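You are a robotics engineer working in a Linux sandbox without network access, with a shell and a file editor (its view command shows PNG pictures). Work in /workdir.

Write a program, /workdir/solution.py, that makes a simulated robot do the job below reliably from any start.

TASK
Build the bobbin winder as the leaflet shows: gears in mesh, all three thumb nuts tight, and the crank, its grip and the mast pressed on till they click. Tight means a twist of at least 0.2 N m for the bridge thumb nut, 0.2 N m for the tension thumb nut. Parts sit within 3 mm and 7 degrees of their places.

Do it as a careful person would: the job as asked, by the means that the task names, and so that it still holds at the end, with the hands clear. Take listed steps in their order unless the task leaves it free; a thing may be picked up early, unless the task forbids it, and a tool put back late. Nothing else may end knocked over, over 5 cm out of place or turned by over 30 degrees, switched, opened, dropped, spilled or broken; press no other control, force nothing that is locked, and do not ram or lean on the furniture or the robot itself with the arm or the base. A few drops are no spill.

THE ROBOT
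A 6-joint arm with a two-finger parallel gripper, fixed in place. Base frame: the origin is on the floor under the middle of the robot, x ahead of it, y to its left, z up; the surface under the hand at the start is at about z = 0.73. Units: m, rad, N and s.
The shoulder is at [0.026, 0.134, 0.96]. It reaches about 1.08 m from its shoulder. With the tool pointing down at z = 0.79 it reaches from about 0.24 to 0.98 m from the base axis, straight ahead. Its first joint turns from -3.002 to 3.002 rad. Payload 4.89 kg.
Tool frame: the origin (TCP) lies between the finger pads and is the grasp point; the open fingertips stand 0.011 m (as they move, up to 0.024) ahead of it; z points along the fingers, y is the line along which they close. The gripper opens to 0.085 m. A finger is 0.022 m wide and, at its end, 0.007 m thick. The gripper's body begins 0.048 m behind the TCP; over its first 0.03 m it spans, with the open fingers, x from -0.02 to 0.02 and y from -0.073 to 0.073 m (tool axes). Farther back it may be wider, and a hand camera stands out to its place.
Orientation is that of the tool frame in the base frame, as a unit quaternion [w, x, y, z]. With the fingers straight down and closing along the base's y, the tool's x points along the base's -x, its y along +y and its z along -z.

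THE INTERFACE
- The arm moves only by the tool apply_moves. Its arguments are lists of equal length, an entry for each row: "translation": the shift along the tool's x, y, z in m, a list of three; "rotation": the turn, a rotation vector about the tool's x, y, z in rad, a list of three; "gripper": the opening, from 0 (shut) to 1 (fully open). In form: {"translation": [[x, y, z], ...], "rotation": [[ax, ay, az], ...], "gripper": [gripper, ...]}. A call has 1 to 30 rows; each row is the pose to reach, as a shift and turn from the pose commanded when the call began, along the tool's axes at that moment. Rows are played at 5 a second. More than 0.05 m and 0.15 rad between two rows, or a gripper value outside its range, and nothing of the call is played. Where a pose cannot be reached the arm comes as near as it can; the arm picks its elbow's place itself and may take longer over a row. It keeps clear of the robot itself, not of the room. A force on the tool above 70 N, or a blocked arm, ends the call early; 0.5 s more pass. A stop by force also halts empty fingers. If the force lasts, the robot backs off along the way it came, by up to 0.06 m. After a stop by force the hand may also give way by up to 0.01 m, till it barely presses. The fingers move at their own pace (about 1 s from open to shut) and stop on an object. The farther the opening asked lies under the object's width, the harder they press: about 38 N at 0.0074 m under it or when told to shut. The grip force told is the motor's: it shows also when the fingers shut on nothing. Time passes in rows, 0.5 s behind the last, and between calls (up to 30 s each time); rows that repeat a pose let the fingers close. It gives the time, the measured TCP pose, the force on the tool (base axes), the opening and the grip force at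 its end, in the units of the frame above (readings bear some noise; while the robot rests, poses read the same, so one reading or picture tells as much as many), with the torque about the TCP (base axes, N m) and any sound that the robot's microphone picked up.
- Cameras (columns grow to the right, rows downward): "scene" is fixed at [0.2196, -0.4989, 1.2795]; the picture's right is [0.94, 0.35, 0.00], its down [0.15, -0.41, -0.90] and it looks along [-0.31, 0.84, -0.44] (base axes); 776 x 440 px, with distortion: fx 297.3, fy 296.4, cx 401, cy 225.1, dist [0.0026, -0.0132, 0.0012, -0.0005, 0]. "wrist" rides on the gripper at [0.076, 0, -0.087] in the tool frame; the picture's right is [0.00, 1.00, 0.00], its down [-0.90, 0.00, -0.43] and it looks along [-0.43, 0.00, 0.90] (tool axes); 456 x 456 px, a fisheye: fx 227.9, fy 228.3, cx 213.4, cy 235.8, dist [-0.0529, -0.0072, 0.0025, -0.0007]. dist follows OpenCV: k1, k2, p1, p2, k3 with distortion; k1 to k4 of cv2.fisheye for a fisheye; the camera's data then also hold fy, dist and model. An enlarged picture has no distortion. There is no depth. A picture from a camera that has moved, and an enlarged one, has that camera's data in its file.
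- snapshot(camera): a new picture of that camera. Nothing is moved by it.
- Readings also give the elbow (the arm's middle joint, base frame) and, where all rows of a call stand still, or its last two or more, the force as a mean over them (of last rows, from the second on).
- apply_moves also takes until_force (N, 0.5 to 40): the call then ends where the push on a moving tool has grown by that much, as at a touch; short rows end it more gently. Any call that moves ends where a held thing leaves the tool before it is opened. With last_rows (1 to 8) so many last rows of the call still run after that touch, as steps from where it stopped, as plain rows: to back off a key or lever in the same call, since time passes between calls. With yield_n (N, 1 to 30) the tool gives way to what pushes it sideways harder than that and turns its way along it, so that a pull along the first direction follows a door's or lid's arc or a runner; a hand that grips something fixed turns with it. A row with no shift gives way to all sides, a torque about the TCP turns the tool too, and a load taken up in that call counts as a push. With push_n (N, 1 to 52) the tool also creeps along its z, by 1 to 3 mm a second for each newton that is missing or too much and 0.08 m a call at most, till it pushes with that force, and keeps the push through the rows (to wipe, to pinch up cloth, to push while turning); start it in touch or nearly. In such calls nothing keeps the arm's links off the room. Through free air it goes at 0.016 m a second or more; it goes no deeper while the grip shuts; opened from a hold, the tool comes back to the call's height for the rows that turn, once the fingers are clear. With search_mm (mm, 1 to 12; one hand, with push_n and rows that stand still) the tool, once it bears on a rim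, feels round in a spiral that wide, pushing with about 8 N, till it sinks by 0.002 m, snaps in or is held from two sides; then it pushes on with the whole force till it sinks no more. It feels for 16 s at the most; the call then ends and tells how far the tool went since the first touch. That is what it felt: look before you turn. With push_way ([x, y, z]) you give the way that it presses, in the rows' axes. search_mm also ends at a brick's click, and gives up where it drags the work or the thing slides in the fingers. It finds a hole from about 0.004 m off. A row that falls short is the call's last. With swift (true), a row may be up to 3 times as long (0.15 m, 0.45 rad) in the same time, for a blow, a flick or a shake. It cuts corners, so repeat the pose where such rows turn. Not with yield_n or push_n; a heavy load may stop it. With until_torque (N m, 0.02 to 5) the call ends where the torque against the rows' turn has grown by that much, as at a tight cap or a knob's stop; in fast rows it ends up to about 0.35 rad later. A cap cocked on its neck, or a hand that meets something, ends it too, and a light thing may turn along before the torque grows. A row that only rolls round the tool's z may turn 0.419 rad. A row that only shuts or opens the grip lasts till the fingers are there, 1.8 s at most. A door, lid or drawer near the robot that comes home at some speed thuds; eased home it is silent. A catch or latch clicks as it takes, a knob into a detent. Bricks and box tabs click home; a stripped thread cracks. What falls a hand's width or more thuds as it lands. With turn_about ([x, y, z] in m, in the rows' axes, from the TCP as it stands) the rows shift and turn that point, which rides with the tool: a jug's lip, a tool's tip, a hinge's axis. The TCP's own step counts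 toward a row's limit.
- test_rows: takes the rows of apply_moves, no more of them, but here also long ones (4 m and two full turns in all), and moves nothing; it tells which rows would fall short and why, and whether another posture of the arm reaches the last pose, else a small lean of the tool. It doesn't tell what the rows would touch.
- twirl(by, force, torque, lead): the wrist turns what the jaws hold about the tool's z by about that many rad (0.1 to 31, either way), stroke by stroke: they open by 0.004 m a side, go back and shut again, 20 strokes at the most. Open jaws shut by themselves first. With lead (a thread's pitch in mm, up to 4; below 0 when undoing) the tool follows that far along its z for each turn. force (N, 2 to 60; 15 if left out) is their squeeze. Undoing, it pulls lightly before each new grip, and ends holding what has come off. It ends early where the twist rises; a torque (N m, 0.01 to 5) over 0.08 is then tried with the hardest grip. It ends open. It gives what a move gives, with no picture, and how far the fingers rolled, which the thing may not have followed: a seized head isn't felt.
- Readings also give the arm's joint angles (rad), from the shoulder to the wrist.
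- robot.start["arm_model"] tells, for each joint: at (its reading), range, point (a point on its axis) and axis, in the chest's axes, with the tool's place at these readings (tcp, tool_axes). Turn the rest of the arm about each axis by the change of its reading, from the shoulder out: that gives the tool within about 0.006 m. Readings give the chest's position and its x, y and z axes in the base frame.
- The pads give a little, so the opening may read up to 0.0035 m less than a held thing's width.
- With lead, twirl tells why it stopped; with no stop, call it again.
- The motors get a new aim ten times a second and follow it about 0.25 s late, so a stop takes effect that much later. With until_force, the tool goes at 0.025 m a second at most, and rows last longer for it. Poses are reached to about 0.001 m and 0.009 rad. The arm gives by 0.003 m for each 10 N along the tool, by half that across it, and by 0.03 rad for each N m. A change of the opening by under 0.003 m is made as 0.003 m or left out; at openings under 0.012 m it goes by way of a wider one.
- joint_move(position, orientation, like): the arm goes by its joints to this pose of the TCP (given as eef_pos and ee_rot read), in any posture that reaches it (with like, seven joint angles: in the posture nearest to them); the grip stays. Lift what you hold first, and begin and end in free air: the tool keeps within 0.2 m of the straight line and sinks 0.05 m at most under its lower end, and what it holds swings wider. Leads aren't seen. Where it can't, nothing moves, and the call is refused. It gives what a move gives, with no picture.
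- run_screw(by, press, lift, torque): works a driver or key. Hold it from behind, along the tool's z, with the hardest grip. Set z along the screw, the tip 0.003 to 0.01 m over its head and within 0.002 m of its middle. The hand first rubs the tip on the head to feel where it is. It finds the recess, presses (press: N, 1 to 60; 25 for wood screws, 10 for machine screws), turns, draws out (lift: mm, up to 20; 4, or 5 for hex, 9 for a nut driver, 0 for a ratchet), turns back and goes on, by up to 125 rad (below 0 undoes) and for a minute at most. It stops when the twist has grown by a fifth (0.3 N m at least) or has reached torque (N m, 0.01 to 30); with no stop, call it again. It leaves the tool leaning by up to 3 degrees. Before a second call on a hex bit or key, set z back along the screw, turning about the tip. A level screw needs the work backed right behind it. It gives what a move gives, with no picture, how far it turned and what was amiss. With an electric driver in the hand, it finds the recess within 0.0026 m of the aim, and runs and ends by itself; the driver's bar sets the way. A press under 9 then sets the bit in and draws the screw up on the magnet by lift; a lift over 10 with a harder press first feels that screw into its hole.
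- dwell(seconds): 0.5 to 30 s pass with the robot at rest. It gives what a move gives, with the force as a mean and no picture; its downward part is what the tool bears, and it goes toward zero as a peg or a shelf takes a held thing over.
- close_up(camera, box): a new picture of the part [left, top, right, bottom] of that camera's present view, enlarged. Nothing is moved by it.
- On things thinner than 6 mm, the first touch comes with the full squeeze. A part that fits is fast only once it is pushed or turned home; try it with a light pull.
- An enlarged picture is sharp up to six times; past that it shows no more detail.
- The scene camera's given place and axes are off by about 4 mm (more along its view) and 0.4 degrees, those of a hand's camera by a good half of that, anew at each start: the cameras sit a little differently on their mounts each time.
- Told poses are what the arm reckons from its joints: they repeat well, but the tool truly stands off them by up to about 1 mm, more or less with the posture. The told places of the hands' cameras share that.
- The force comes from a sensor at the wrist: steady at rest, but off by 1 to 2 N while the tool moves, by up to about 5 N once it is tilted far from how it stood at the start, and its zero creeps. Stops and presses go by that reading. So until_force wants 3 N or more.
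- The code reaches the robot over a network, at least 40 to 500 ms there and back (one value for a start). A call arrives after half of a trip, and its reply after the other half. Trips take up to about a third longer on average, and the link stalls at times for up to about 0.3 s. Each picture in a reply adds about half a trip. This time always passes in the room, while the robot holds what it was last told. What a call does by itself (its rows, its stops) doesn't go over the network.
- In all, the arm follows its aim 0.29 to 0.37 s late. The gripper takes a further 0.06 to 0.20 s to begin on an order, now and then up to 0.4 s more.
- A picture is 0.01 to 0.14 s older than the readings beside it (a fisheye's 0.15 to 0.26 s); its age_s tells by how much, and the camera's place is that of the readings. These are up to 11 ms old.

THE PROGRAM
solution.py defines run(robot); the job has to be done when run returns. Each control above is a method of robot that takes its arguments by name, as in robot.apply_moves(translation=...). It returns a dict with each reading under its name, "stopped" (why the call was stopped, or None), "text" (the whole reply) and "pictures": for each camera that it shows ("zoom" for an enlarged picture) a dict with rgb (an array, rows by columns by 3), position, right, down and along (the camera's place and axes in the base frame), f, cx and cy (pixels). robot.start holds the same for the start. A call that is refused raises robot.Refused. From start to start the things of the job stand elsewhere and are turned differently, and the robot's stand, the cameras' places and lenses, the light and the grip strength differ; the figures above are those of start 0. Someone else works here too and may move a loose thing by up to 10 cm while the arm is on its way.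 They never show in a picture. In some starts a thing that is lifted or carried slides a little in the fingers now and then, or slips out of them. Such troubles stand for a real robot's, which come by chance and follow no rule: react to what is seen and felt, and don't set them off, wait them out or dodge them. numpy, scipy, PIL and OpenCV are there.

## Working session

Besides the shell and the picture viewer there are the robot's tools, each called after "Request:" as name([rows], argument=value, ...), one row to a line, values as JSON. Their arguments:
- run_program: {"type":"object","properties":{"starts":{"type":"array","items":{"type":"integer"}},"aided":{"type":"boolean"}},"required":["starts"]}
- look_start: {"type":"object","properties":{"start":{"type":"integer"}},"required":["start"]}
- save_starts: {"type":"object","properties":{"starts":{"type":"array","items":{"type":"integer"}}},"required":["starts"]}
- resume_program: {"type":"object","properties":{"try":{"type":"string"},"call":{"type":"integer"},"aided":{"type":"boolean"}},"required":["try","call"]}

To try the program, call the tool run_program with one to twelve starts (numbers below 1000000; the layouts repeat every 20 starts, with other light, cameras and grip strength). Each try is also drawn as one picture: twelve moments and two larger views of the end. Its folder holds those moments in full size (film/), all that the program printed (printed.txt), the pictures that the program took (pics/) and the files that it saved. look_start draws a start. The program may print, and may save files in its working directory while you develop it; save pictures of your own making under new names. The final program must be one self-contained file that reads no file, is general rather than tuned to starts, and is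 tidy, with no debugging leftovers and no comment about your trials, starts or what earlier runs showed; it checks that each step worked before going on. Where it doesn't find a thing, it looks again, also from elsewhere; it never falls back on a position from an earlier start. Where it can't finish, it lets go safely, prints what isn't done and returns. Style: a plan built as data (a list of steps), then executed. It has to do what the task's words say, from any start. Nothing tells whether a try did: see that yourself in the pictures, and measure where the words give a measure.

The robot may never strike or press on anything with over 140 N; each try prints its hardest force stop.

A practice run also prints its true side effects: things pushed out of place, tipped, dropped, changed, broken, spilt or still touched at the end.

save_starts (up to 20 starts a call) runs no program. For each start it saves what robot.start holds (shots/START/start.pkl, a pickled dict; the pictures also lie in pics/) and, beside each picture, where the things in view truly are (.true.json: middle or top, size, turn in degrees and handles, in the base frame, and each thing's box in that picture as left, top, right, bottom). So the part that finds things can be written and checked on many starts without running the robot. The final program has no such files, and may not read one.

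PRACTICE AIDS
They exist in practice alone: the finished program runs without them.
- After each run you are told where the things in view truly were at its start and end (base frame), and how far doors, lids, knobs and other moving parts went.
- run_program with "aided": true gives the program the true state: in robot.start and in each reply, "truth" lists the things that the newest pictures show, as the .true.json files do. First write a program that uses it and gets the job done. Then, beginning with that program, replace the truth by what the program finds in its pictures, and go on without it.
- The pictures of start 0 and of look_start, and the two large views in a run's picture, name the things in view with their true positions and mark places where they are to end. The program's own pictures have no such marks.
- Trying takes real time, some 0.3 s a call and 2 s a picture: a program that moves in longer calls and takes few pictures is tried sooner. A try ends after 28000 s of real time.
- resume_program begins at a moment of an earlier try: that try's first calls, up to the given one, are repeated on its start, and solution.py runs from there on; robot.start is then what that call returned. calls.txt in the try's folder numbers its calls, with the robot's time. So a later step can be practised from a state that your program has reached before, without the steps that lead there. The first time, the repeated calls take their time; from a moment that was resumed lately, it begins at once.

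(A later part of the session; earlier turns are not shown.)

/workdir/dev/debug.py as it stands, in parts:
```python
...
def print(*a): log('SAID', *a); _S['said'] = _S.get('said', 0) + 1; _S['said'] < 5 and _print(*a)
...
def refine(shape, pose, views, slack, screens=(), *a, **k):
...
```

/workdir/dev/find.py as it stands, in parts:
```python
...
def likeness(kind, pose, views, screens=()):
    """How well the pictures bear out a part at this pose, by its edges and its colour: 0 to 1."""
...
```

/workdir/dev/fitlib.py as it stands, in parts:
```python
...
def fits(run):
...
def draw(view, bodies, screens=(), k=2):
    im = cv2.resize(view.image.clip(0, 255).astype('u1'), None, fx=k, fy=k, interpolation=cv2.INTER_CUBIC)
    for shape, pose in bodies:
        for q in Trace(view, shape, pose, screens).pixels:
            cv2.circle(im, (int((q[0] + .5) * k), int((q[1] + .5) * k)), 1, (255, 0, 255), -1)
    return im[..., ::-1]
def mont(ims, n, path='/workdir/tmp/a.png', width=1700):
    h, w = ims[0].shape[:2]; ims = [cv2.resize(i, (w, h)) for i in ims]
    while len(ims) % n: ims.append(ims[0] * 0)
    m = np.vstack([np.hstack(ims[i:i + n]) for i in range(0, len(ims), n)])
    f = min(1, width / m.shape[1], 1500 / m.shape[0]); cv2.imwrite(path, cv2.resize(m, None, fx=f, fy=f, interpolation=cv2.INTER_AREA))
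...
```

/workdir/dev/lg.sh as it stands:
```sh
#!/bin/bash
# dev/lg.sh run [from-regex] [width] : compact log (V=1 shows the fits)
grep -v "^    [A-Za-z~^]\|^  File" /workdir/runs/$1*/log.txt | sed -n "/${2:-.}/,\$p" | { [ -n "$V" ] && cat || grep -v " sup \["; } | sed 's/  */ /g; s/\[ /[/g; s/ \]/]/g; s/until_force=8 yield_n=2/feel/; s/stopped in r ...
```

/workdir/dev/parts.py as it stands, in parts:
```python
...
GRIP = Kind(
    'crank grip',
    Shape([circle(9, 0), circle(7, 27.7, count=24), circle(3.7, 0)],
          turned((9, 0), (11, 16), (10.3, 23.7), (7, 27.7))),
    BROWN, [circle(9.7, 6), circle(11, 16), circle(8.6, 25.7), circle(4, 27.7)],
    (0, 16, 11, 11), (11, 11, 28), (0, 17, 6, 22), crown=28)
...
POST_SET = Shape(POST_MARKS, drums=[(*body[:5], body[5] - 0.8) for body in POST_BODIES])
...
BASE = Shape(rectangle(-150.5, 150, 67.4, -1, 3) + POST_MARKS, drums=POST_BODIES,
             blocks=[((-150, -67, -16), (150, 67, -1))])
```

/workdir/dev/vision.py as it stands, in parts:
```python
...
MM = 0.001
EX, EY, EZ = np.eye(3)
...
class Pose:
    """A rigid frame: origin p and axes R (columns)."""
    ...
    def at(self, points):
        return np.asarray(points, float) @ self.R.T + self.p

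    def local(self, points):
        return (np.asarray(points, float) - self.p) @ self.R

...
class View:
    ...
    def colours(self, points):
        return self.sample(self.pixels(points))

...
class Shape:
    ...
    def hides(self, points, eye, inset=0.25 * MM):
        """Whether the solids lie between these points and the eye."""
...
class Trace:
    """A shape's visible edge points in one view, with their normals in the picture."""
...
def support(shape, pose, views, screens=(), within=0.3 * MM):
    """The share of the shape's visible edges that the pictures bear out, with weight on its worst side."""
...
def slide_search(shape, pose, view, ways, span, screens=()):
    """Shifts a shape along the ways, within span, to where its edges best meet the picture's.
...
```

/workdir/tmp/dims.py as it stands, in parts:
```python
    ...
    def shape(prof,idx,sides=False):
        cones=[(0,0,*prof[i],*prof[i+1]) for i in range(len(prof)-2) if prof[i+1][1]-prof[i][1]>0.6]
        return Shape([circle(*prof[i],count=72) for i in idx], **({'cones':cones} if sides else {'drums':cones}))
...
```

```bash
cd /workdir; dev/lg.sh 024_start35 "== crank grip" 170 | head -40; echo; dev/lg.sh 024_start37 "== crank #" 170 | head -90
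```

```text
== crank grip #214 t=722.2 real 904
 host [69.83 0.46 40.5] yaw 0.1 tilt 0.0
 grasp [699.7 141.81 747.29] yaw 112.1 tilt 91.2 sc 0.48 cost 3.97 gap 32 pitch 60 roll 0.71 [-9.72 -0. 26.2]
 measured True [699.57 141.62 747.98] yaw 123.0 tilt 90.3 sc 0.49
 #223 t 738.8 z 765.3 gap 21.6 gf 42.8 F [0.8 -0.1 1.3] Tz 0.08 
 held [-9.61 -0.01 26.12] tilt 59.9 yaw 9.1 sc 0.71
 set down
 #227 until_force=4 t 749.6 z 759.7 gap 21.6 gf 42.5 F [-2.5 -0.8 -1.3] Tz 0.24 STOP: touch 
 #228 t 751.0 z 759.7 gap 32.0 gf 0.0 F [-2.6 -0.8 -1.9] Tz 0.2 
 grasp [668.87 132.75 737.] yaw -104.8 tilt 0.0 sc 0.45 cost 0.10 gap 32 pitch 0 roll 1.31 [0. 0. 34.7]
 measured True [668.78 132.75 737.] yaw -104.8 tilt 0.0 sc 0.57
 #235 t 764.0 z 771.9 gap 21.2 gf 42.3 F [-0.1 0.7 0.7] Tz 0.03 
 held [-0.19 -0.05 34.72] tilt 0.2 yaw -2.6 sc 0.57
rough base [452.22 460.06 746.] yaw -23.0 tilt 0.0
 held [2.83 -1.61 43.63] tilt 9.6 yaw -2.8 sc 0.14
SAID crank grip: row 1 steps farther than a row can; nothing moved
 set down
 #247 until_force=4 t 789.9 z 766.9 gap 85.2 gf 0.1 F [0.1 1.4 0.7] Tz 0.05 
 #248 t 792.0 z 766.9 gap 32.0 gf 0.1 F [-0.1 1.3 0.7] Tz 0.04 
== crank grip #249 t=793.8 real 953
 host [69.74 0.28 40.5] yaw 0.1 tilt 0.0
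 NOT LOCATED [498.04 329.8 730.] yaw -74.8 tilt 0.0
stock [9/10] thread cone 0.35
stock [10/10] thread cone 0.35; crank grip 0.31^85
 NOT LOCATED [568.78 455.38 754.93] yaw -118.2 tilt 84.6
stock [9/10] thread cone 0.35
stock [9/10] thread cone 0.35
stock [9/10] thread cone 0.35
stock [9/10] thread cone 0.35
stock [9/10] thread cone 0.35
stock [9/10] thread cone 0.35
stock [9/10] thread cone 0.35
stock [9/10] thread cone 0.35
stock [9/10] thread cone 0.35
SAID crank grip: the crank grip is not to be found
== crank grip #367 t=891.2 real 1064
 host [69.87 0.39 40.5] yaw 0.2 tilt 0.0
stock [9/10] thread cone 0.35
stock [9/10] thread cone 0.35
stock [10/10] thread cone 0.35; crank grip 0.31^85

== crank #189 t=654.9 real 776
 host [70.11 -0.6 0.5] yaw -90.1 tilt 0.0
 grasp [555.82 105.56 737.12] yaw -44.8 tilt 0.5 sc 0.71 cost 0.88 gap 34 pitch 0 roll -0.71 [4. 0. 27.59]
 measured True [555.85 105.51 737.] yaw -44.9 tilt 0.0 sc 0.78
 #198 t 671.5 z 764.9 gap 23.9 gf 39.7 F [-0.1 -0.5 -0.7] Tz 0.01 
 held [3.99 0.17 27.65] tilt 0.3 yaw -179.5 sc 0.70
rough base [486.01 429.82 746.] yaw 118.0 tilt 0.0
 held [5.74 1.18 34.66] tilt 9.6 yaw -177.2 sc 0.26
SAID crank: row 1 steps farther than a row can; nothing moved
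 set down
 #210 until_force=4 t 699.4 z 759.0 gap 85.3 gf 0.0 F [0.8 0.3 -0.4] Tz 0.03 
 #211 t 701.3 z 759.1 gap 34.0 gf 0.2 F [0.7 0.7 -0.5] Tz 0.03 
== crank #212 t=703.1 real 813
 host [69.78 0.22 0.5] yaw -29.7 tilt 0.0
 NOT LOCATED [358.43 416.95 730.] yaw 105.5 tilt 0.0
stock [11/11] crank grip 0.42^97; crank 0.26
stock [11/11] crank grip 0.42^97; crank 0.26
stock [11/11] crank grip 0.42^97; crank 0.40
 grasp [543.25 542.6 729.99] yaw -133.5 tilt 0.4 sc 0.40 cost 1.66 gap 34 pitch 0 roll 0.15 [-9. 0. 27.59]
 measured False [542.22 541.7 746.11] yaw -134.9 tilt 1.3 sc 0.35
 grasp [542.56 543.03 729.99] yaw -132.8 tilt 0.7 sc 0.35 cost 1.64 gap 34 pitch 0 roll 0.16 [-4. 0. 27.59]
 measured False [541.72 541.46 745.48] yaw -134.9 tilt 0.8 sc 0.37
stock [11/11] crank grip 0.42^97; crank 0.32
 NO GRASP [505.22 576.25 730.] yaw 138.9 tilt 0.8
 NO GRASP [485.32 592.71 729.99] yaw -41.0 tilt 3.2
stock [11/11] crank grip 0.42^97; crank 0.17
stock [11/11] crank grip 0.42^97; crank 0.38
 grasp [542.92 542.58 729.99] yaw -133.7 tilt 0.5 sc 0.38 cost 1.66 gap 34 pitch 0 roll 0.15 [-9. 0. 27.59]
 measured False [542.1 541.37 745.72] yaw -134.9 tilt 2.0 sc 0.36
 grasp [546.2 546.36 729.46] yaw -133.6 tilt 1.9 sc 0.36 cost 2.54 gap 34 pitch 0 roll 0.15 [-9. 0. 29.09]
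 measured False [545.19 544.45 745.] yaw -134.9 tilt 0.0 sc 0.35
stock [11/11] crank grip 0.42^97; crank 0.22
stock [11/11] crank grip 0.42^97; crank 0.35^6
 grasp [543.02 542.43 730.62] yaw -134.9 tilt 7.5 sc 0.35 cost 2.63 gap 34 pitch 7 roll 0.13 [-8.93 -1.17 27.55]
 measured True [542.73 543.15 730.] yaw -133.6 tilt 0.0 sc 0.34
 grasp [542.73 543.15 730.] yaw -133.6 tilt 0.0 sc 0.34 cost 1.64 gap 34 pitch 0 roll 0.15 [-9. 0. 27.59]
 measured True [542.79 543.19 730.] yaw -133.7 tilt 0.0 sc 0.34
 #325 t 815.8 z 756.9 gap 11.5 gf 0.0 F [0.3 -0.2 0.4] Tz 0.01 
 #326 t 817.3 z 756.8 gap 33.6 gf 0.0 F [0.4 -0.6 0.5] Tz 0.01 
SAID crank: the fingers did not close on the crank
== crank #327 t=818.9 real 941
 host [69.55 -0.15 0.5] yaw 50.3 tilt 0.0
 grasp [545.77 545.76 729.77] yaw -134.2 tilt 3.7 sc 0.34 cost 2.37 gap 34 pitch 0 roll 0.14 [-9. 0. 27.59]
 measured False [544.83 544.05 745.] yaw -135.0 tilt 0.0 sc 0.41
 grasp [541.19 540.9 745.01] yaw -135.1 tilt 0.0 sc 0.41 cost 0.43 gap 34 pitch 0 roll 0.13 [-4. 0. 27.59]
 measured False [540.27 539.55 745.] yaw -135.2 tilt 0.0 sc 0.34
stock [11/11] crank grip 0.42^97; crank 0.19^8
stock [11/11] crank grip 0.42^97; crank 0.40
 grasp [543.32 542.34 730.09] yaw -134.5 tilt 0.4 sc 0.40 cost 1.65 gap 34 pitch 0 roll 0.14 [-9. 0. 27.59]
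 measured False [541.74 541.74 745.71] yaw -135.0 tilt 0.9 sc 0.34
 grasp [543.04 542.28 730.12] yaw -134.8 tilt 0.8 sc 0.34 cost 1.65 gap 34 pitch 0 roll 0.13 [-9. 0. 27.59]
 measured False [541.9 541.16 745.8] yaw -134.9 tilt 2.4 sc 0.38
stock [11/11] crank grip 0.42^97; crank 0.44
 grasp [450.45 492.71 765.96] yaw 115.7 tilt 2.3 sc 0.44 cost 1.22 gap 34 pitch 0 roll 1.33 [4. 0. 27.59]
 measured False [451.48 491.9 780.43] yaw 115.8 tilt 2.5 sc 0.31
 grasp [451.28 491.73 780.43] yaw 116.1 tilt 2.5 sc 0.31 cost 3.35 gap 34 pitch 0 roll 1.35 [4. 0. 27.59]
 measured True [452.59 490.7 788.37] yaw 117.6 tilt 0.4 sc 0.70
 grasp [452.59 490.7 788.37] yaw 117.6 tilt 0.4 sc 0.70 cost 3.12 gap 34 pitch 0 roll 1.37 [4. 0. 27.59]
 measured True [452.73 490.77 788.2] yaw 118.0 tilt 0.1 sc 0.83
 #388 t 895.1 z 815.8 gap 23.9 gf 39.0 F [-0.3 0.2 0.3] Tz 0.0 
 held [2.66 -0.03 27.97] tilt 0.4 yaw -179.9 sc 0.69
 held [2.66 0. 27.97] tilt 0.3 yaw -179.8 sc 0.73
 #394 feel t 903.1 z 824.8 gap 23.9 gf 39.8 F [0. 0. 0.5] Tz 0.02 STOP: touch 
 #395 push_n=9 search_mm=4 t 913.8 z 824.5 gap 23.9 gf 39.8 F [2.6 0.5 7.1] Tz 0.01 the tool went since the first touch: [-0.0002, -0.0108, -0.0001]
 held [2.6 -0.02 27.97] tilt 0.3 yaw -179.8 sc 0.73
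 #400 feel t 920.3 z 824.7 gap 23.9 gf 40.1 F [-0.1 -0.2 0.3] Tz 0.03 STOP: touch 
 #401 push_n=9 search_mm=4 t 937.6 z 823.9 gap 23.9 gf 39.8 F [2. -2. 7.6] Tz 0.02 the tool went since the first touch: [0.0018, -0.0012, -0.0006]
 held [2.17 -0. 27.97] tilt 0.4 yaw -179.7 sc 0.67
 #406 feel t 943.9 z 824.0 gap 23.9 gf 39.9 F [-0.1 -0.2 -0.1] Tz 0.01 STOP: touch 
 #407 push_n=9 search_mm=4 t 961.2 z 823.8 gap 23.9 gf 40.4 F [2.2 0.7 4.9] Tz -0.01 the tool went since the first touch: [0.0042, -0.0022, -0.0003]
SAID crank: the crank does not go over its post
 set down
 #411 until_force=4 t 972.5 z 756.9 gap 23.9 gf 39.7 F [0.1 -0.1 0.9] Tz 0.02 STOP: touch 
 #412 t 974.1 z 756.9 gap 34.4 gf 0.0 F [0. 0.2 0.2] Tz 0.01 
== crank #413 t=975.9 real 1180
 host [70.28 0.45 0.5] yaw 89.4 tilt 0.0
 grasp [356.63 416.42 729.93] yaw 105.3 tilt 2.9 sc 0.45 cost 0.85 gap 34 pitch 0 roll 1.16 [4. 0. 27.59]
 measured True [357.21 416.69 730.01] yaw 104.2 tilt 0.0 sc 0.54
 grasp [357.21 416.69 730.01] yaw 104.2 tilt 0.0 sc 0.54 cost 0.51 gap 34 pitch 0 roll 1.13 [4. 0. 27.59]
 measured True [357.98 416.8 730.] yaw 105.5 tilt 0.0 sc 0.59
 #424 t 991.4 z 757.7 gap 23.9 gf 39.6 F [-0.7 -0.4 0.5] Tz 0.02 
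 held [3.73 -0.04 27.64] tilt 0.1 yaw -179.6 sc 0.71
 held [3.74 0.02 27.64] tilt 0.1 yaw -179.7 sc 0.77
 #430 feel t 1000.4 z 815.6 gap 23.9 gf 39.9 F [-0.1 -0.3 1.1] Tz 0.02 STOP: touch 
 left 1.46 side [0.58 -0.9]
 #431 t 1001.9 z 815.5 gap 34.4 gf 0.0 F [0.1 -0.3 0.2] Tz 0.02 
 height 0.64 yaw -0.5
 #435 t 1006.8 z 833.1 gap 0.0 gf 29.0 F [-0.3 0. 0.] Tz 0.01 
 #436 until_force=4 t 1009.2 z 824.7 gap 0.0 gf 30.8 F [-0.2 -0.4 0.] Tz -0.01 STOP: touch 
 #437 push_n=50 t 1012.0 z 822.7 gap 0.0 gf 29.6 F [-7.8 -4.5 50.3] Tz 0.0 heard: snap
```

```bash
cd /workdir; dev/lg.sh 024_start37 "== crank grip" 170 | grep -v "^stock" | head -40; echo; dev/lg.sh 024_start38 "== left thumb" 170 | head -24;  echo; dev/lg.sh 024_start38 "== tension thumb" 170 | head -24; for r in 35 37 38; do grep "base \[" runs/024_start$r/log.txt | cut -c1-150| head -4; done
```

```text
== crank grip #441 t=1016.6 real 1226
 host [70.03 0.36 40.5] yaw -0.5 tilt 0.0
 grasp [797.42 159.5 748.38] yaw -4.4 tilt 95.2 sc 0.42 cost 5.13 gap 32 pitch 60 roll 0.63 [-9.72 -0. 30.7]
 measured True [797.07 159.19 747.36] yaw -37.1 tilt 91.4 sc 0.56
 grasp [797.07 159.19 747.36] yaw -37.1 tilt 91.4 sc 0.56 cost 4.80 gap 32 pitch 60 roll 0.63 [-9.72 -0. 30.7]
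 measured True [796.95 159.14 747.25] yaw -49.5 tilt 90.4 sc 0.55
 #452 t 1039.1 z 768.5 gap 21.2 gf 39.8 F [1.1 1.2 0.1] Tz -0.01 
 held [-9.73 0.41 30.61] tilt 60.1 yaw -10.2 sc 0.73
 set down
 #455 t 1045.8 z 780.5 gap 21.2 gf 39.6 F [-2. -5.5 3.3] Tz 0.41 
 #456 until_force=4 t 1050.0 z 761.4 gap 21.2 gf 39.5 F [-1.7 -5. 3.4] Tz 0.39 STOP: touch 
 #457 t 1051.5 z 761.4 gap 31.5 gf 0.1 F [-1.8 -5.1 2.9] Tz 0.38 
 #458 t 1053.3 z 778.8 gap 31.5 gf 0.1 F [-2.1 -5.8 2.7] Tz 0.44 
 grasp [735.05 140.57 737.] yaw -74.5 tilt 0.0 sc 0.45 cost 0.10 gap 32 pitch 0 roll 1.56 [0. 0. 34.7]
 measured True [735.15 140.6 737.] yaw -74.5 tilt 0.0 sc 0.63
 #464 t 1063.7 z 771.4 gap 21.2 gf 39.6 F [0.2 0. 0.] Tz 0.02 
 held [0.81 -0.03 34.22] tilt 0.2 yaw -13.8 sc 0.69
 held [0.64 0.02 34.32] tilt 0.1 yaw -11.9 sc 0.69
 #470 feel t 1075.5 z 834.9 gap 21.2 gf 39.1 F [-0.9 1.7 5.8] Tz 0.01 
 left 0.08 side [0.9 0.34]
 #471 t 1077.2 z 835.1 gap 31.9 gf 0.1 F [-0.3 -0.3 -0.2] Tz 0.01 
 height 1.50 yaw -150.0
 #475 t 1081.8 z 861.6 gap 0.0 gf 31.9 F [0.1 0.1 0.] Tz 0.03 
 #476 until_force=4 t 1084.7 z 851.0 gap 0.0 gf 29.7 F [0. 0. 1.] Tz 0.03 STOP: touch 
 #477 push_n=50 t 1087.5 z 849.2 gap 0.0 gf 30.3 F [-7.9 -6. 49.6] Tz 0.0 heard: snap
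 #478 t 1088.6 z 849.9 gap 0.0 gf 30.0 F [-0.7 -0.4 10.8] Tz 0.02 
 #480 t 1091.9 z 861.2 gap 42.4 gf 0.1 F [0.3 -0.1 -0.4] Tz 0.02 
SAID crank grip: the crank grip is not down in its place
== crank grip #489 t=1108.7 real 1308
 host [70.87 -0.35 40.5] yaw -2.1 tilt 0.0
 NOT LOCATED [457.49 542.53 746.] yaw 2.1 tilt 0.1
SAID crank grip: the crank grip is not to be found
== crank grip #615 t=1194.0 real 1410
 host [70.99 -0.02 40.5] yaw -2.2 tilt 0.0
 NOT LOCATED [467.32 549.47 754.86] yaw -138.3 tilt 82.3
SAID crank grip: the crank grip is not to be found
== crank grip #801 t=1328.9 real 1573
 host [70.92 0.1 40.5] yaw -2.2 tilt 0.0
 NOT LOCATED [467.9 549.74 754.88] yaw -169.3 tilt 84.2
SAID crank grip: the crank grip is not to be found

== left thumb nut #138 t=264.3 real 287
 grasp [151.47 488.6 737.] yaw 7.7 tilt 0.1 sc 0.55 cost 0.34 gap 36 pitch 0 roll -0.33 [0. 0. 29.47]
 measured True [151.62 488.59 737.] yaw 7.7 tilt 0.0 sc 0.59
 #144 t 276.0 z 766.6 gap 25.8 gf 40.8 F [-0.3 -0.2 1.1] Tz 0.0 
 held [-0.61 0.07 29.95] tilt 0.3 yaw -142.8 sc 0.56
 held [-0.63 0.09 29.95] tilt 0.3 yaw -142.8 sc 0.56
 #150 feel t 286.6 z 801.4 gap 25.8 gf 41.3 F [0. -0.1 0.3] Tz 0.0 STOP: touch 
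 left 5.44 side [-1.26 -0.52]
 #151 t 288.3 z 801.4 gap 35.7 gf 0.2 F [-0.7 -0.7 -0.1] Tz 0.0 
 height 5.04 yaw -60.1
 #155 twirl  t 358.8 z 801.6 gap 38.8 gf 0.0 F [-0.1 -0.3 0.3] Tz 0.0 fingers rolled: 18.326|strokes: 7
 #157 twirl  t 424.0 z 797.5 gap 38.8 gf 0.1 F [0.2 -0.4 -0.9] Tz -0.01 fingers rolled: 15.708|strokes: 6
 #159 twirl  t 477.0 z 799.1 gap 85.1 gf 0.1 F [-0.4 -0.1 -0.1] Tz -0.01 STOP: TWIST fingers rolled: 3.543|strokes: 4
 #160 t 479.1 z 799.1 gap 36.1 gf 0.1 F [-0.6 -0.2 -0.4] Tz 0.0 
rough base [367.64 454.36 746.] yaw 62.0 tilt 0.0
SAID left thumb nut: the base has been moved
== left thumb nut #168 t=494.7 real 565
 height 0.49 yaw -60.0
 #174 twirl  t 516.0 z 797.8 gap 39.1 gf 0.1 F [-1. 0. 0.8] Tz -0.02 STOP: TWIST fingers rolled: 0.017|strokes: 2
 #175 t 517.3 z 797.8 gap 36.1 gf 0.1 F [-0.9 0. 0.5] Tz -0.02 
 height 0.26 yaw -59.9
== right thumb nut #177 t=519.0 real 602
 grasp [597.02 51.52 737.] yaw 1.8 tilt 0.0 sc 0.53 cost 0.58 gap 36 pitch 0 roll 1.20 [0. 0. 29.47]
 measured True [597.04 51.66 737.] yaw 1.8 tilt 0.0 sc 0.59

== tension thumb nut #332 t=975.3 real 1105
 grasp [279.89 629.26 737.] yaw 0.9 tilt 0.1 sc 0.55 cost 1.92 gap 36 pitch 12 roll -0.26 [2.08 -0. 29.25]
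 measured True [279.89 629.3 737.] yaw 0.9 tilt 0.0 sc 0.76
 #338 t 993.7 z 765.9 gap 25.1 gf 40.5 F [-1.7 0.1 -0.7] Tz -0.03 
 held [2.2 0.07 29.33] tilt 12.2 yaw -136.0 sc 0.66
 set down
 #342 until_force=4 t 1002.2 z 766.1 gap 25.1 gf 40.5 F [-0.2 0.4 0.1] Tz -0.02 STOP: touch 
 #343 t 1004.0 z 766.1 gap 36.5 gf 0.0 F [-0.3 0.3 0.1] Tz -0.01 
 grasp [278.78 630.77 737.] yaw 14.1 tilt 0.0 sc 0.45 cost 1.70 gap 36 pitch 12 roll 0.01 [2.08 -0. 29.25]
 measured True [278.81 630.8 737.] yaw 14.1 tilt 0.0 sc 0.75
 #350 t 1022.3 z 766.4 gap 25.1 gf 40.4 F [0.6 -0.2 0.5] Tz 0.0 
 held [1.28 -0.04 30.06] tilt 11.9 yaw -135.0 sc 0.70
 set down
 #354 until_force=4 t 1030.5 z 766.4 gap 25.1 gf 40.0 F [0.1 0.3 0.] Tz -0.01 STOP: touch 
 #355 t 1032.0 z 766.4 gap 36.5 gf 0.1 F [0. 0.3 -0.4] Tz -0.01 
 grasp [278.86 630.11 737.] yaw 14.1 tilt 0.0 sc 0.45 cost 1.70 gap 36 pitch 12 roll 0.01 [2.08 -0. 29.25]
 measured True [278.88 630.14 737.] yaw 14.1 tilt 0.0 sc 0.76
 #362 t 1050.1 z 766.1 gap 25.1 gf 41.6 F [-0.5 -0.5 0.1] Tz -0.02 
 held [1.75 0.06 29.61] tilt 11.7 yaw -133.7 sc 0.70
 set down
 #366 until_force=4 t 1058.2 z 766.2 gap 25.1 gf 41.2 F [-0.9 -0.4 0.7] Tz -0.02 STOP: touch 
 #367 t 1059.7 z 766.2 gap 36.5 gf 0.0 F [-1.4 -0.2 0.1] Tz -0.02 
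 grasp [279. 629.88 737.] yaw 14.1 tilt 0.0 sc 0.45 cost 1.70 gap 36 pitch 12 roll 0.01 [2.08 -0. 29.25]
 measured True [279.02 629.94 737.01] yaw 14.1 tilt 0.0 sc 0.65
rough base [454.59 464.78 746.  ] yaw -22.8 tilt 0.0
mount [-1.55 -1.73 -3.86] [ 3.12 -2.23  0.23] base [452.05 460.75 746.  ] yaw -22.9 tilt 0.0
rough base [452.22 460.06 746.  ] yaw -23.0 tilt 0.0
rough base [486.66 431.39 746.  ] yaw 118.2 tilt 0.0
mount [-0.17 -0.9  -3.23] [-2.32 -1.59  1.19] base [485.88 430.03 746.  ] yaw 118.1 tilt 0.0
rough base [486.01 429.82 746.  ] yaw 118.0 tilt 0.0
rough base [374.2  455.73 746.  ] yaw 62.9 tilt 0.0
mount [ 0.42 -1.49 -2.72] [-4.33  2.42 -2.91] base [372.89 455.58 746.  ] yaw 63.1 tilt 0.0
rough base [367.64 454.36 746.  ] yaw 62.0 tilt 0.0
```

```bash
cd /workdir; V=1 dev/lg.sh 024_start37 "#480" 170 | head -12; echo; dev/lg.sh 024_start39 "== right thumb" 150 | grep -v "^stock" | head -24;  echo; dev/lg.sh 024_start52 "== bridge" 150 | head -40
```

```text
 #480 t 1091.9 z 861.2 gap 42.4 gf 0.1 F [0.3 -0.1 -0.4] Tz 0.02 
 sight_mounted o282 d [0.02 0.03 -0.95] rot [-0.05 0.04 0.01] sup [0.13] z 801.0
 sight_mounted o283 d [0.03 0.03 -0.82] rot [-0.06 0.1 -0.01] sup [0.14] z 802.1
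 sight_base o284 d [0.17 0.69 0.] rot [-0. -0. 0.02] sup [0.45] z 746.0
 sight_mounted o285 d [0.15 -0.05 -1.69] rot [0.18 0.47 -0.04] sup [0.14] z 796.4
 sight_mounted o286 d [-0. 0. -0.12] rot [0.01 0.01 0.] sup [0.1] z 805.2
 sight_base o287 d [0.67 0.21 0.] rot [0. 0. -0.] sup [0.42] z 746.0
 sight_mounted o288 d [0. 0.02 1.73] rot [-0.03 -0.04 -0.] sup [0.15] z 803.7
 sight_mounted o289 d [-0.02 0.03 -1.35] rot [-0.11 -0. 0.] sup [0.17] z 804.7
SAID crank grip: the crank grip is not down in its place
== crank grip #489 t=1108.7 real 1308
 sight_base o290 d [0.06 -0.28 -0.] rot [0. 0. -0.03] sup [0.47] z 746.0

== right thumb nut #228 t=613.1 real 643
 grasp [266.32 695.99 737.] yaw 105.2 tilt 0.0 sc 0.45 cost 0.66 gap 36 pitch 0 roll -0.05 [0. 0. 29.47]
 measured False [266.25 696.02 737.] yaw 105.2 tilt 0.0 sc 0.22
 grasp [266.26 696.12 737.] yaw 105.2 tilt 0.0 sc 0.22 cost 0.68 gap 36 pitch 0 roll -0.31 [0. 0. 29.47]
 measured False [266.95 695.85 737.] yaw 105.2 tilt 0.0 sc 0.20
 grasp [619.25 668.63 758.93] yaw -98.1 tilt 91.6 sc 0.30 cost 3.67 gap 36 pitch 60 roll -0.29 [-3.66 0. 24.47]
 measured False [619.08 668.24 770.5] yaw -98.5 tilt 91.6 sc 0.20
 grasp [612.67 625.39 758.38] yaw 133.0 tilt 90.6 sc 0.20 cost 11.71 gap 31 pitch 75 roll 0.06 [14.66 -0. 26.56]
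 measured False [611.68 628.13 768.17] yaw 143.4 tilt 91.0 sc 0.21
 grasp [594.02 657.13 759.04] yaw 24.2 tilt 88.1 sc 0.34 cost 5.36 gap 36 pitch 90 roll -0.29 [10. 0. 19.47]
 measured False [594.2 657.66 757.86] yaw 24.2 tilt 88.1 sc 0.22
 grasp [607.1 611.37 779.62] yaw -101.5 tilt 97.6 sc 0.22 cost 4.42 gap 36 pitch 60 roll -2.11 [-8.66 0. 27.47]
 measured False [606.09 611.71 779.62] yaw -101.4 tilt 97.7 sc 0.37
 grasp [593.76 657.22 758.91] yaw 26.8 tilt 87.9 sc 0.33 cost 5.33 gap 36 pitch 90 roll -0.29 [10. -0. 19.47]
 measured False [593.94 657.73 757.85] yaw 26.8 tilt 87.9 sc 0.21
 grasp [607.26 611.13 779.64] yaw -101.6 tilt 97.8 sc 0.21 cost 4.49 gap 36 pitch 60 roll -2.11 [-8.66 0. 27.47]
 measured False [606.4 610.82 780.66] yaw -101.4 tilt 97.8 sc 0.35
SAID right thumb nut: the black thumb nut cannot be taken up
== right thumb nut #351 t=810.2 real 805
 grasp [619.92 669.56 759.64] yaw -156.0 tilt 87.6 sc 0.31 cost 2.94 gap 36 pitch 60 roll -0.30 [-8.66 0. 24.47]
 measured False [620.17 670.16 771.16] yaw -156.1 tilt 87.6 sc 0.14
 grasp [620.77 669.11 770.52] yaw -156.5 tilt 88.3 sc 0.14 cost 2.21 gap 36 pitch 60 roll -0.29 [-8.66 -0. 24.47]
 measured False [620.92 669.04 773.96] yaw -156.5 tilt 88.3 sc 0.22
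 grasp [596. 657.44 759.32] yaw -98.7 tilt 90.2 sc 0.31 cost 5.42 gap 36 pitch 90 roll -0.27 [10. 0. 19.47]

== bridge #124 t=233.2 real 249
 grasp [492.48 257.31 744.96] yaw 45.0 tilt 0.5 sc 0.85 cost 1.09 gap 44 pitch 0 roll 0.51 [0. 0. 21.81]
 measured True [492.47 257.2 744.94] yaw 45.1 tilt 0.0 sc 0.82
 #130 t 245.4 z 766.8 gap 34.0 gf 45.9 F [-0.6 0.6 4.] Tz -0.04 
 held [0.27 -0.15 22.17] tilt 0.4 yaw -179.9 sc 0.75
 #133 t 249.2 z 834.0 gap 22.3 gf 0.0 F [0. 0.1 0.] Tz 0.02 STOP: the held thing left the tool 
SAID bridge: the part slipped out of the fingers
== bridge #134 t=250.8 real 263
stock [14/14] 
 NO GRASP [441.62 330.48 729.96] yaw 53.3 tilt 0.4
 NO GRASP [441.56 330.63 729.93] yaw 53.2 tilt 0.4
stock [14/14] 
 NO GRASP [441.53 330.59 729.96] yaw 53.3 tilt 0.1
 NO GRASP [441.4 330.57 729.94] yaw 53.3 tilt 0.1
stock [14/14] 
 NO GRASP [441.3 330.47 729.96] yaw 53.3 tilt 0.1
 NO GRASP [441.46 330.42 729.94] yaw 53.3 tilt 0.1
stock [14/14] 
 NO GRASP [441.64 330.56 729.95] yaw 53.2 tilt 0.1
 NO GRASP [441.7 330.56 729.93] yaw 53.2 tilt 0.1
SAID bridge: the bridge cannot be taken up
== bridge #191 t=330.9 real 355
stock [14/14] 
 NO GRASP [441.72 330.55 729.95] yaw 53.2 tilt 0.0
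 NO GRASP [441.61 330.74 729.93] yaw 53.3 tilt 0.0
stock [14/14] 
 NO GRASP [441.59 330.77 729.96] yaw 53.2 tilt 0.1
 NO GRASP [441.94 330.73 729.94] yaw 53.2 tilt 0.1
stock [14/14] 
 NO GRASP [441.56 330.83 729.96] yaw 53.3 tilt 0.1
 NO GRASP [441.74 330.8 729.93] yaw 53.2 tilt 0.1
stock [14/14] 
 NO GRASP [441.62 330.68 729.96] yaw 53.3 tilt 0.1
 NO GRASP [441.46 330.41 729.94] yaw 53.2 tilt 0.1
SAID bridge: the bridge cannot be taken up
== bridge #248 t=408.7 real 442
stock [14/14] 
 NO GRASP [441.71 330.84 729.96] yaw 53.2 tilt 0.1
 NO GRASP [441.68 330.62 729.94] yaw 53.3 tilt 0.1
stock [14/14] 
```

```bash
cd /workdir; dev/lg.sh 024_start39 "== left thumb" 150 | grep -v "^stock" | sed -n '1,200p' | grep -B30 -m1 "== right thumb" | head -30; dev/lg.sh 024_start39 "== right thumb" 150 | grep -v "^stock" | grep -B12 -m1 "gap 25\.[0-9] gf"; cat > tmp/c.py <<'E'
exec(open('/workdir/dev/fitlib.py').read())
ims = []
F = fits('024_start37')
for fn in ('o282', 'o285', 'o288'):
    d = [f for f in F if f['fn'] == fn][0]; ims.append(draw(d['views'][0], [(d['shape'], d['out'])], d['screens'], 1))
F = [f for f in fits('024_start39') if f['tag'] == 'right thumb nut']
d = [f for f in F if f['who'] == 'measure'][0]
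for v in d['views']: ims.append(draw(v, [(d['shape'], d['out'])], d['screens'], 1))
d = [f for f in F if f['who'] == 'measure' and f['out'].p[0] > 0.55][0]
for v in d['views'][:1]: ims.append(draw(v, [(d['shape'], d['out'])], d['screens'], 1))
ims.append(cv2.imread(sorted(glob.glob('/workdir/runs/024_start52/o*bridge_stock*'))[0]))
ims.append(cv2.imread(sorted(glob.glob('/workdir/runs/024_start37/o*crank_stock*'))[2]))
mont(ims, 4)
E
python3 tmp/c.py
```

```text
== left thumb nut #188 t=367.7 real 363
 grasp [277.39 894.48 730.] yaw -1.8 tilt 0.2 sc 0.56 cost 2.39 gap 36 pitch 24 roll -1.88 [-4.07 -0. 28.6]
 measured True [277.65 893.79 729.41] yaw -1.7 tilt 3.4 sc 0.69
 grasp [277.65 893.79 729.41] yaw -1.7 tilt 3.4 sc 0.69 cost 2.67 gap 36 pitch 24 roll -1.89 [-4.07 0. 28.6]
 measured True [277.38 894.49 730.] yaw -1.8 tilt 0.0 sc 0.67
 grasp [277.38 894.49 730.] yaw -1.8 tilt 0.0 sc 0.67 cost 2.37 gap 36 pitch 24 roll -1.88 [-4.07 -0. 28.6]
 measured True [277.48 894.6 730.] yaw -1.8 tilt 0.0 sc 0.65
 #198 t 390.9 z 757.8 gap 25.7 gf 37.0 F [-0.1 0.1 0.4] Tz -0.03 
 held [-4.78 -0.68 27.99] tilt 24.2 yaw 136.3 sc 0.54
 set down
 #202 until_force=4 t 401.7 z 777.4 gap 25.7 gf 37.4 F [-1.3 0.9 0.7] Tz 0.11 STOP: touch 
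 #203 t 403.6 z 777.4 gap 36.4 gf 0.0 F [-1.4 0.6 0.] Tz 0.12 
 grasp [821.64 261. 737.] yaw 15.4 tilt 0.1 sc 0.55 cost 0.62 gap 36 pitch 0 roll 0.62 [0. 0. 29.47]
 measured True [821.61 260.98 737.] yaw 15.4 tilt 0.0 sc 0.51
 #210 t 420.2 z 766.7 gap 26.0 gf 37.0 F [-0.2 0. 1.5] Tz 0.01 
 held [0.18 -0.19 29.67] tilt 0.3 yaw -150.2 sc 0.45
 held [0.14 -0.22 29.68] tilt 0.3 yaw -150.1 sc 0.50
 #216 feel t 434.5 z 801.8 gap 26.0 gf 36.8 F [-0.2 0.1 2.1] Tz 0.02 STOP: touch 
 left 6.12 side [-0.07 0.76]
 #217 t 436.4 z 801.8 gap 35.5 gf 0.1 F [0.1 -0.2 0.5] Tz 0.01 
 height 6.22 yaw -29.9
 #221 twirl  t 506.8 z 801.1 gap 38.8 gf 0.1 F [-0.1 0.2 0.4] Tz 0.01 fingers rolled: 17.977|strokes: 7
 #223 twirl  t 572.0 z 799.5 gap 38.4 gf 0.0 F [-0.4 0.3 0.4] Tz 0.0 fingers rolled: 15.708|strokes: 6
 #225 twirl  t 609.8 z 798.2 gap 39.3 gf 0.0 F [-0.7 0. 0.4] Tz -0.01 STOP: TWIST fingers rolled: 4.416|strokes: 4
 #226 t 611.2 z 798.2 gap 36.4 gf 0.0 F [-0.4 0.1 0.4] Tz -0.01 
 height 0.04 yaw -29.4
== right thumb nut #228 t=613.1 real 643
 left -0.16 side [0.65 0.45]
 #1015 t 1979.0 z 834.8 gap 32.5 gf 0.1 F [-0.8 -0.5 -0.1] Tz -0.02 
 height -1.58 yaw -30.0
 #1019 t 1985.0 z 860.6 gap 0.0 gf 26.8 F [-0.5 -0.9 0.2] Tz -0.03 
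 #1020 until_force=4 t 1988.2 z 851.6 gap 0.0 gf 27.1 F [-0.9 -0.4 0.9] Tz -0.02 STOP: touch 
 #1021 push_n=50 t 1991.2 z 849.5 gap 0.0 gf 27.1 F [-6.9 -6.1 50.6] Tz 0.0 heard: snap
 #1022 t 1992.7 z 850.1 gap 0.0 gf 26.1 F [-1.6 -1.8 16.2] Tz -0.02 
 #1024 t 1996.7 z 857.5 gap 42.0 gf 0.0 F [-0.4 -0.7 -0.5] Tz -0.03 
 height -1.94 yaw -30.0
== felt #1025 t=1996.7 real 1904
 grasp [216.23 748.42 745.] yaw -10.6 tilt 0.1 sc 0.63 cost 0.37 gap 36 pitch 0 roll 0.64 [0. 0. 22.97]
 measured True [216.25 748.27 744.18] yaw -10.6 tilt 0.7 sc 0.59
 #1031 t 2013.8 z 767.1 gap 25.2 gf 36.8 F [-0.5 -0.3 0.1] Tz -0.01 
```

View /workdir/tmp/a.png

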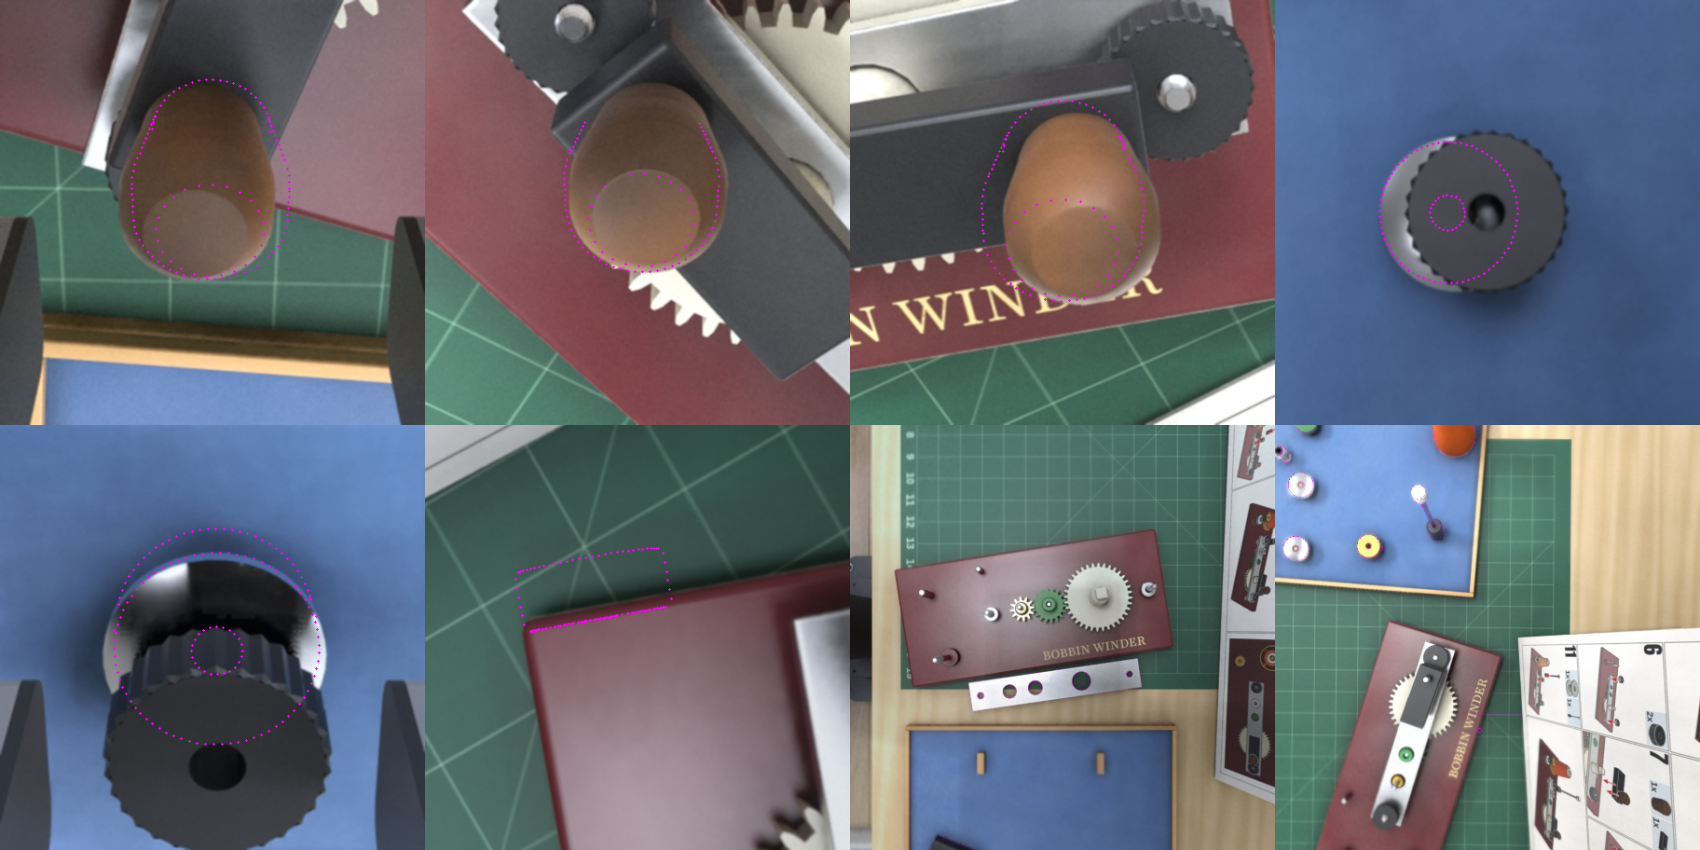

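```bash
cd /workdir; grep -h -m1 "^stock" runs/024_*/log.txt | cut -c1-200; cat > tmp/c.py <<'E'
exec(open('/workdir/dev/fitlib.py').read())
from collections import defaultdict
res = defaultdict(list); bs = []; hs = defaultdict(list)
for s in (35, 36, 37, 38, 39, 43, 48, 52):
    F = fits(f'024_start{s}'); prev = None
    for i, d in enumerate(F):
        if d['who'] == 'sight_mounted' and (i == 0 or F[i-1]['who'] != 'sight_mounted'):
            e = F[i+1]; kind = globals()[d['name']]
            best = max(((likeness(kind, x['out'], x['views'], x['screens']) * o, support(x['shape'], x['out'], x['views'], x['screens'])) for x, o in ((d, 1), (e, .8))))
            res[d['tag']].append(best)
        if d['who'] == 'sight_base' and support(POST_SET, d['out'], d['views'], d['screens']) <= 0.35:
            bs.append((round(support(BASE, d['start'], d['views'], d['screens'], within=0.6 * MM), 2), d['tag']))
        if d['who'] in ('locate',) and d['name'] in ('BLACK_NUT', 'CRANK') and support(d['shape'], d['out'], d['views']) > 0.45:
            kind = globals()[d['name']]; pts = np.vstack([l[0] for l in kind.skin]); v = d['views'][0]
            pts = pts[~kind.shape.hides(pts, d['out'].local(v.pose.p))]
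            c = cv2.cvtColor(v.colours(d['out'].at(pts))[None].astype('f4') / 255, cv2.COLOR_RGB2HSV)[0]; hs[s].append(np.median(c, 0).round(2).tolist())
for k, v in res.items():
    v = np.array(sorted(v)); print(f'{k:18}', 'like', v[:4, 0], 'sup', v[:4, 1], 'median', np.median(v, 0))
print(sorted(bs)[:14]); 
for s in hs: print(s, [[int(h), round(a,2), round(b,2)] for h, a, b in hs[s][:4]])
E
python3 tmp/c.py
```

```text
stock [19/19] crank grip 0.48^89; thread cone 0.35; black thumb nut 0.45
stock [19/19] thread cone 0.44; crank grip 0.44
stock [19/19] crank grip 0.42^97; spacer 0.41^25; spacer 0.39
stock [19/19] middle gear 0.44; crank grip 0.40^97
stock [19/19] spacer 0.61^11; spacer 0.46^114; crank grip 0.31^76
stock [19/19] crank 0.43^7; crank grip 0.48^92
stock [19/19] crank 0.49^10; black thumb nut 0.51^28; crank grip 0.38^93
stock [19/19] 
spindle gear       like [0.69 0.72 0.72 0.74] sup [0.69 0.72 0.72 0.74] median [0.74 0.74]
large gear         like [0.6  0.61 0.62 0.63] sup [0.6  0.61 0.62 0.63] median [0.63 0.63]
middle gear        like [0.64 0.71 0.71 0.75] sup [0.8  0.71 0.71 0.75] median [0.75 0.78]
left spacer        like [0.55 0.56 0.59 0.6 ] sup [0.55 0.56 0.59 0.6 ] median [0.6 0.6]
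right spacer       like [0.52 0.52 0.54 0.57] sup [0.52 0.52 0.54 0.57] median [0.58 0.58]
bridge             like [0.42 0.58 0.58 0.64] sup [0.42 0.58 0.58 0.64] median [0.64 0.64]
left thumb nut     like [0.3  0.3  0.32 0.33] sup [0.37 0.37 0.4  0.41] median [0.34 0.41]
right thumb nut    like [0.31 0.33 0.34 0.36] sup [0.39 0.42 0.43 0.36] median [0.36 0.39]
crank              like [0.61 0.68 0.69 0.7 ] sup [0.61 0.68 0.69 0.7 ] median [0.7 0.7]
crank grip         like [0.12 0.12 0.12 0.14] sup [0.12 0.12 0.15 0.14] median [0.16 0.16]
felt               like [0.56 0.63 0.67 0.69] sup [0.56 0.63 0.67 0.69] median [0.67 0.67]
lower disc         like [0.47 0.64 0.71 0.72] sup [0.47 0.64 0.71 0.72] median [0.71 0.71]
upper disc         like [0.52 0.54 0.7  0.7 ] sup [0.52 0.54 0.7  0.7 ] median [0.7 0.7]
spring             like [0.52 0.58 0.59 0.61] sup [0.52 0.58 0.59 0.61] median [0.59 0.59]
tension thumb nut  like [0.37 0.38 0.45 0.46] sup [0.46 0.49 0.49 0.52] median [0.41 0.49]
cone holder        like [0.69 0.74 0.75 0.81] sup [0.69 0.74 0.75 0.81] median [0.75 0.75]
thread cone        like [0.58 0.58 0.64 0.7 ] sup [0.58 0.58 0.64 0.7 ] median [0.61 0.61]
bobbin             like [0.43 0.58 0.69 0.74] sup [0.43 0.58 0.69 0.74] median [0.64 0.64]
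thread mast        like [0.53 0.56 0.61 0.62] sup [0.53 0.56 0.61 0.62] median [0.58 0.58]
[(0.05, 'crank grip'), (0.07, 'crank'), (0.07, 'crank'), (0.08, 'crank grip'), (0.08, 'left thumb nut'), (0.14, 'lower disc'), (0.16, 'right thumb nut'), (0.17, 'crank'), (0.2, 'crank grip'), (0.21, 'right thumb nut'), (0.21, 'thread mast'), (0.27, 'right thumb nut'), (0.28, 'right thumb nut'), (0.29, 'right spacer')]
35 [[222, 0.08, 0.33], [222, 0.07, 0.31], [220, 0.06, 0.38]]
36 [[218, 0.09, 0.31], [217, 0.06, 0.42], [217, 0.08, 0.25]]
37 [[219, 0.07, 0.33], [216, 0.06, 0.27], [215, 0.05, 0.31]]
38 [[223, 0.04, 0.26], [223, 0.02, 0.24], [215, 0.02, 0.39]]
39 [[226, 0.1, 0.39], [227, 0.09, 0.23], [74, 0.15, 0.44], [225, 0.1, 0.35]]
43 [[228, 0.1, 0.23], [226, 0.08, 0.31], [228, 0.09, 0.22]]
48 [[231, 0.07, 0.45], [225, 0.12, 0.24], [230, 0.09, 0.3], [231, 0.08, 0.25]]
```

```bash
cd /workdir; cat > tmp/c.py <<'E'
exec(open('/workdir/dev/fitlib.py').read())
ims = []
for s in (36, 37, 38, 39, 43, 48):
    F = fits(f'024_start{s}')
    for i, d in enumerate(F):
        if d['who'] == 'sight_mounted' and F[i-1]['who'] != 'sight_mounted' and d['tag'] == 'crank grip':
            v = d['views'][0]; st = Pose((*d['out'].p[:2], 0.8005), d['out'].R)
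            p = slide_search(GRIP.shape, st, v, (EX, EY), 0.004, d['screens'])[1]
            p = refine(GRIP.shape, p, [v], np.array([2, 2, 2, 5, 5, 50]) * MM, d['screens'])
            print(s, d['fn'], round(support(GRIP.shape, d['out'], [v], d['screens']), 2), (p.p - st.p) / MM, round(likeness(GRIP, p, [v], d['screens']), 2))
            ims.append(draw(v, [(GRIP.shape, p)], d['screens'], 1))
mont(ims[:10], 5)
E
python3 tmp/c.py
```

```text
36 o135 0.12 [ 0.93  1.06 -1.07] 0.53
36 o138 0.41 [ 0.98  1.   -0.46] 0.53
36 o141 0.27 [ 0.77  0.17 -0.72] 0.5
37 o280 0.16 [0.2  1.74 0.2 ] 0.69
37 o285 0.14 [ 1.4   1.69 -0.59] 0.53
37 o288 0.15 [ 2.1   3.27 -0.49] 0.5
38 o155 0.52 [ 0.9  -0.02 -0.01] 0.7
39 o312 0.47 [ 0.72 -0.14 -0.53] 0.53
43 o145 0.39 [-1.58  0.92 -0.1 ] 0.64
48 o156 0.12 [-1.19 -1.14 -1.49] 0.53
48 o159 0.16 [-0.9  -1.53 -0.12] 0.62
48 o164 0.16 [ 0.02 -1.95 -1.15] 0.67
```

```bash
cd /workdir; cat > tmp/c.py <<'E'
exec(open('/workdir/dev/fitlib.py').read())
ims = []
for s in (35, 36, 37, 38, 39, 43, 48):
    for d in fits(f'024_start{s}'):
        if d['who'] == 'sight_base' and support(POST_SET, d['out'], d['views'], d['screens']) <= 0.35:
            sup = support(BASE, d['start'], d['views'], d['screens'], within=0.6 * MM)
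            if sup < 0.215:
                print(s, d['tag'], round(sup, 2), len(Trace(d['views'][0], BASE, d['start'], d['screens']).local), round(support(BASE, d['start'], d['views'], d['screens'], within=1.2 * MM), 2))
                ims.append(draw(d['views'][0], [(BASE, d['start'])], d['screens'], 1))
mont(ims[:10], 5)
E
python3 tmp/c.py
```

```text
35 crank grip 0.08 237 0.15
36 crank grip 0.2 326 0.33
36 crank grip 0.05 189 0.13
37 crank 0.17 118 0.62
37 crank 0.07 153 0.14
37 crank 0.07 155 0.11
38 left thumb nut 0.08 275 0.14
39 lower disc 0.14 199 0.25
39 thread mast 0.21 92 0.63
43 right thumb nut 0.21 108 0.49
48 right thumb nut 0.16 142 0.28
```

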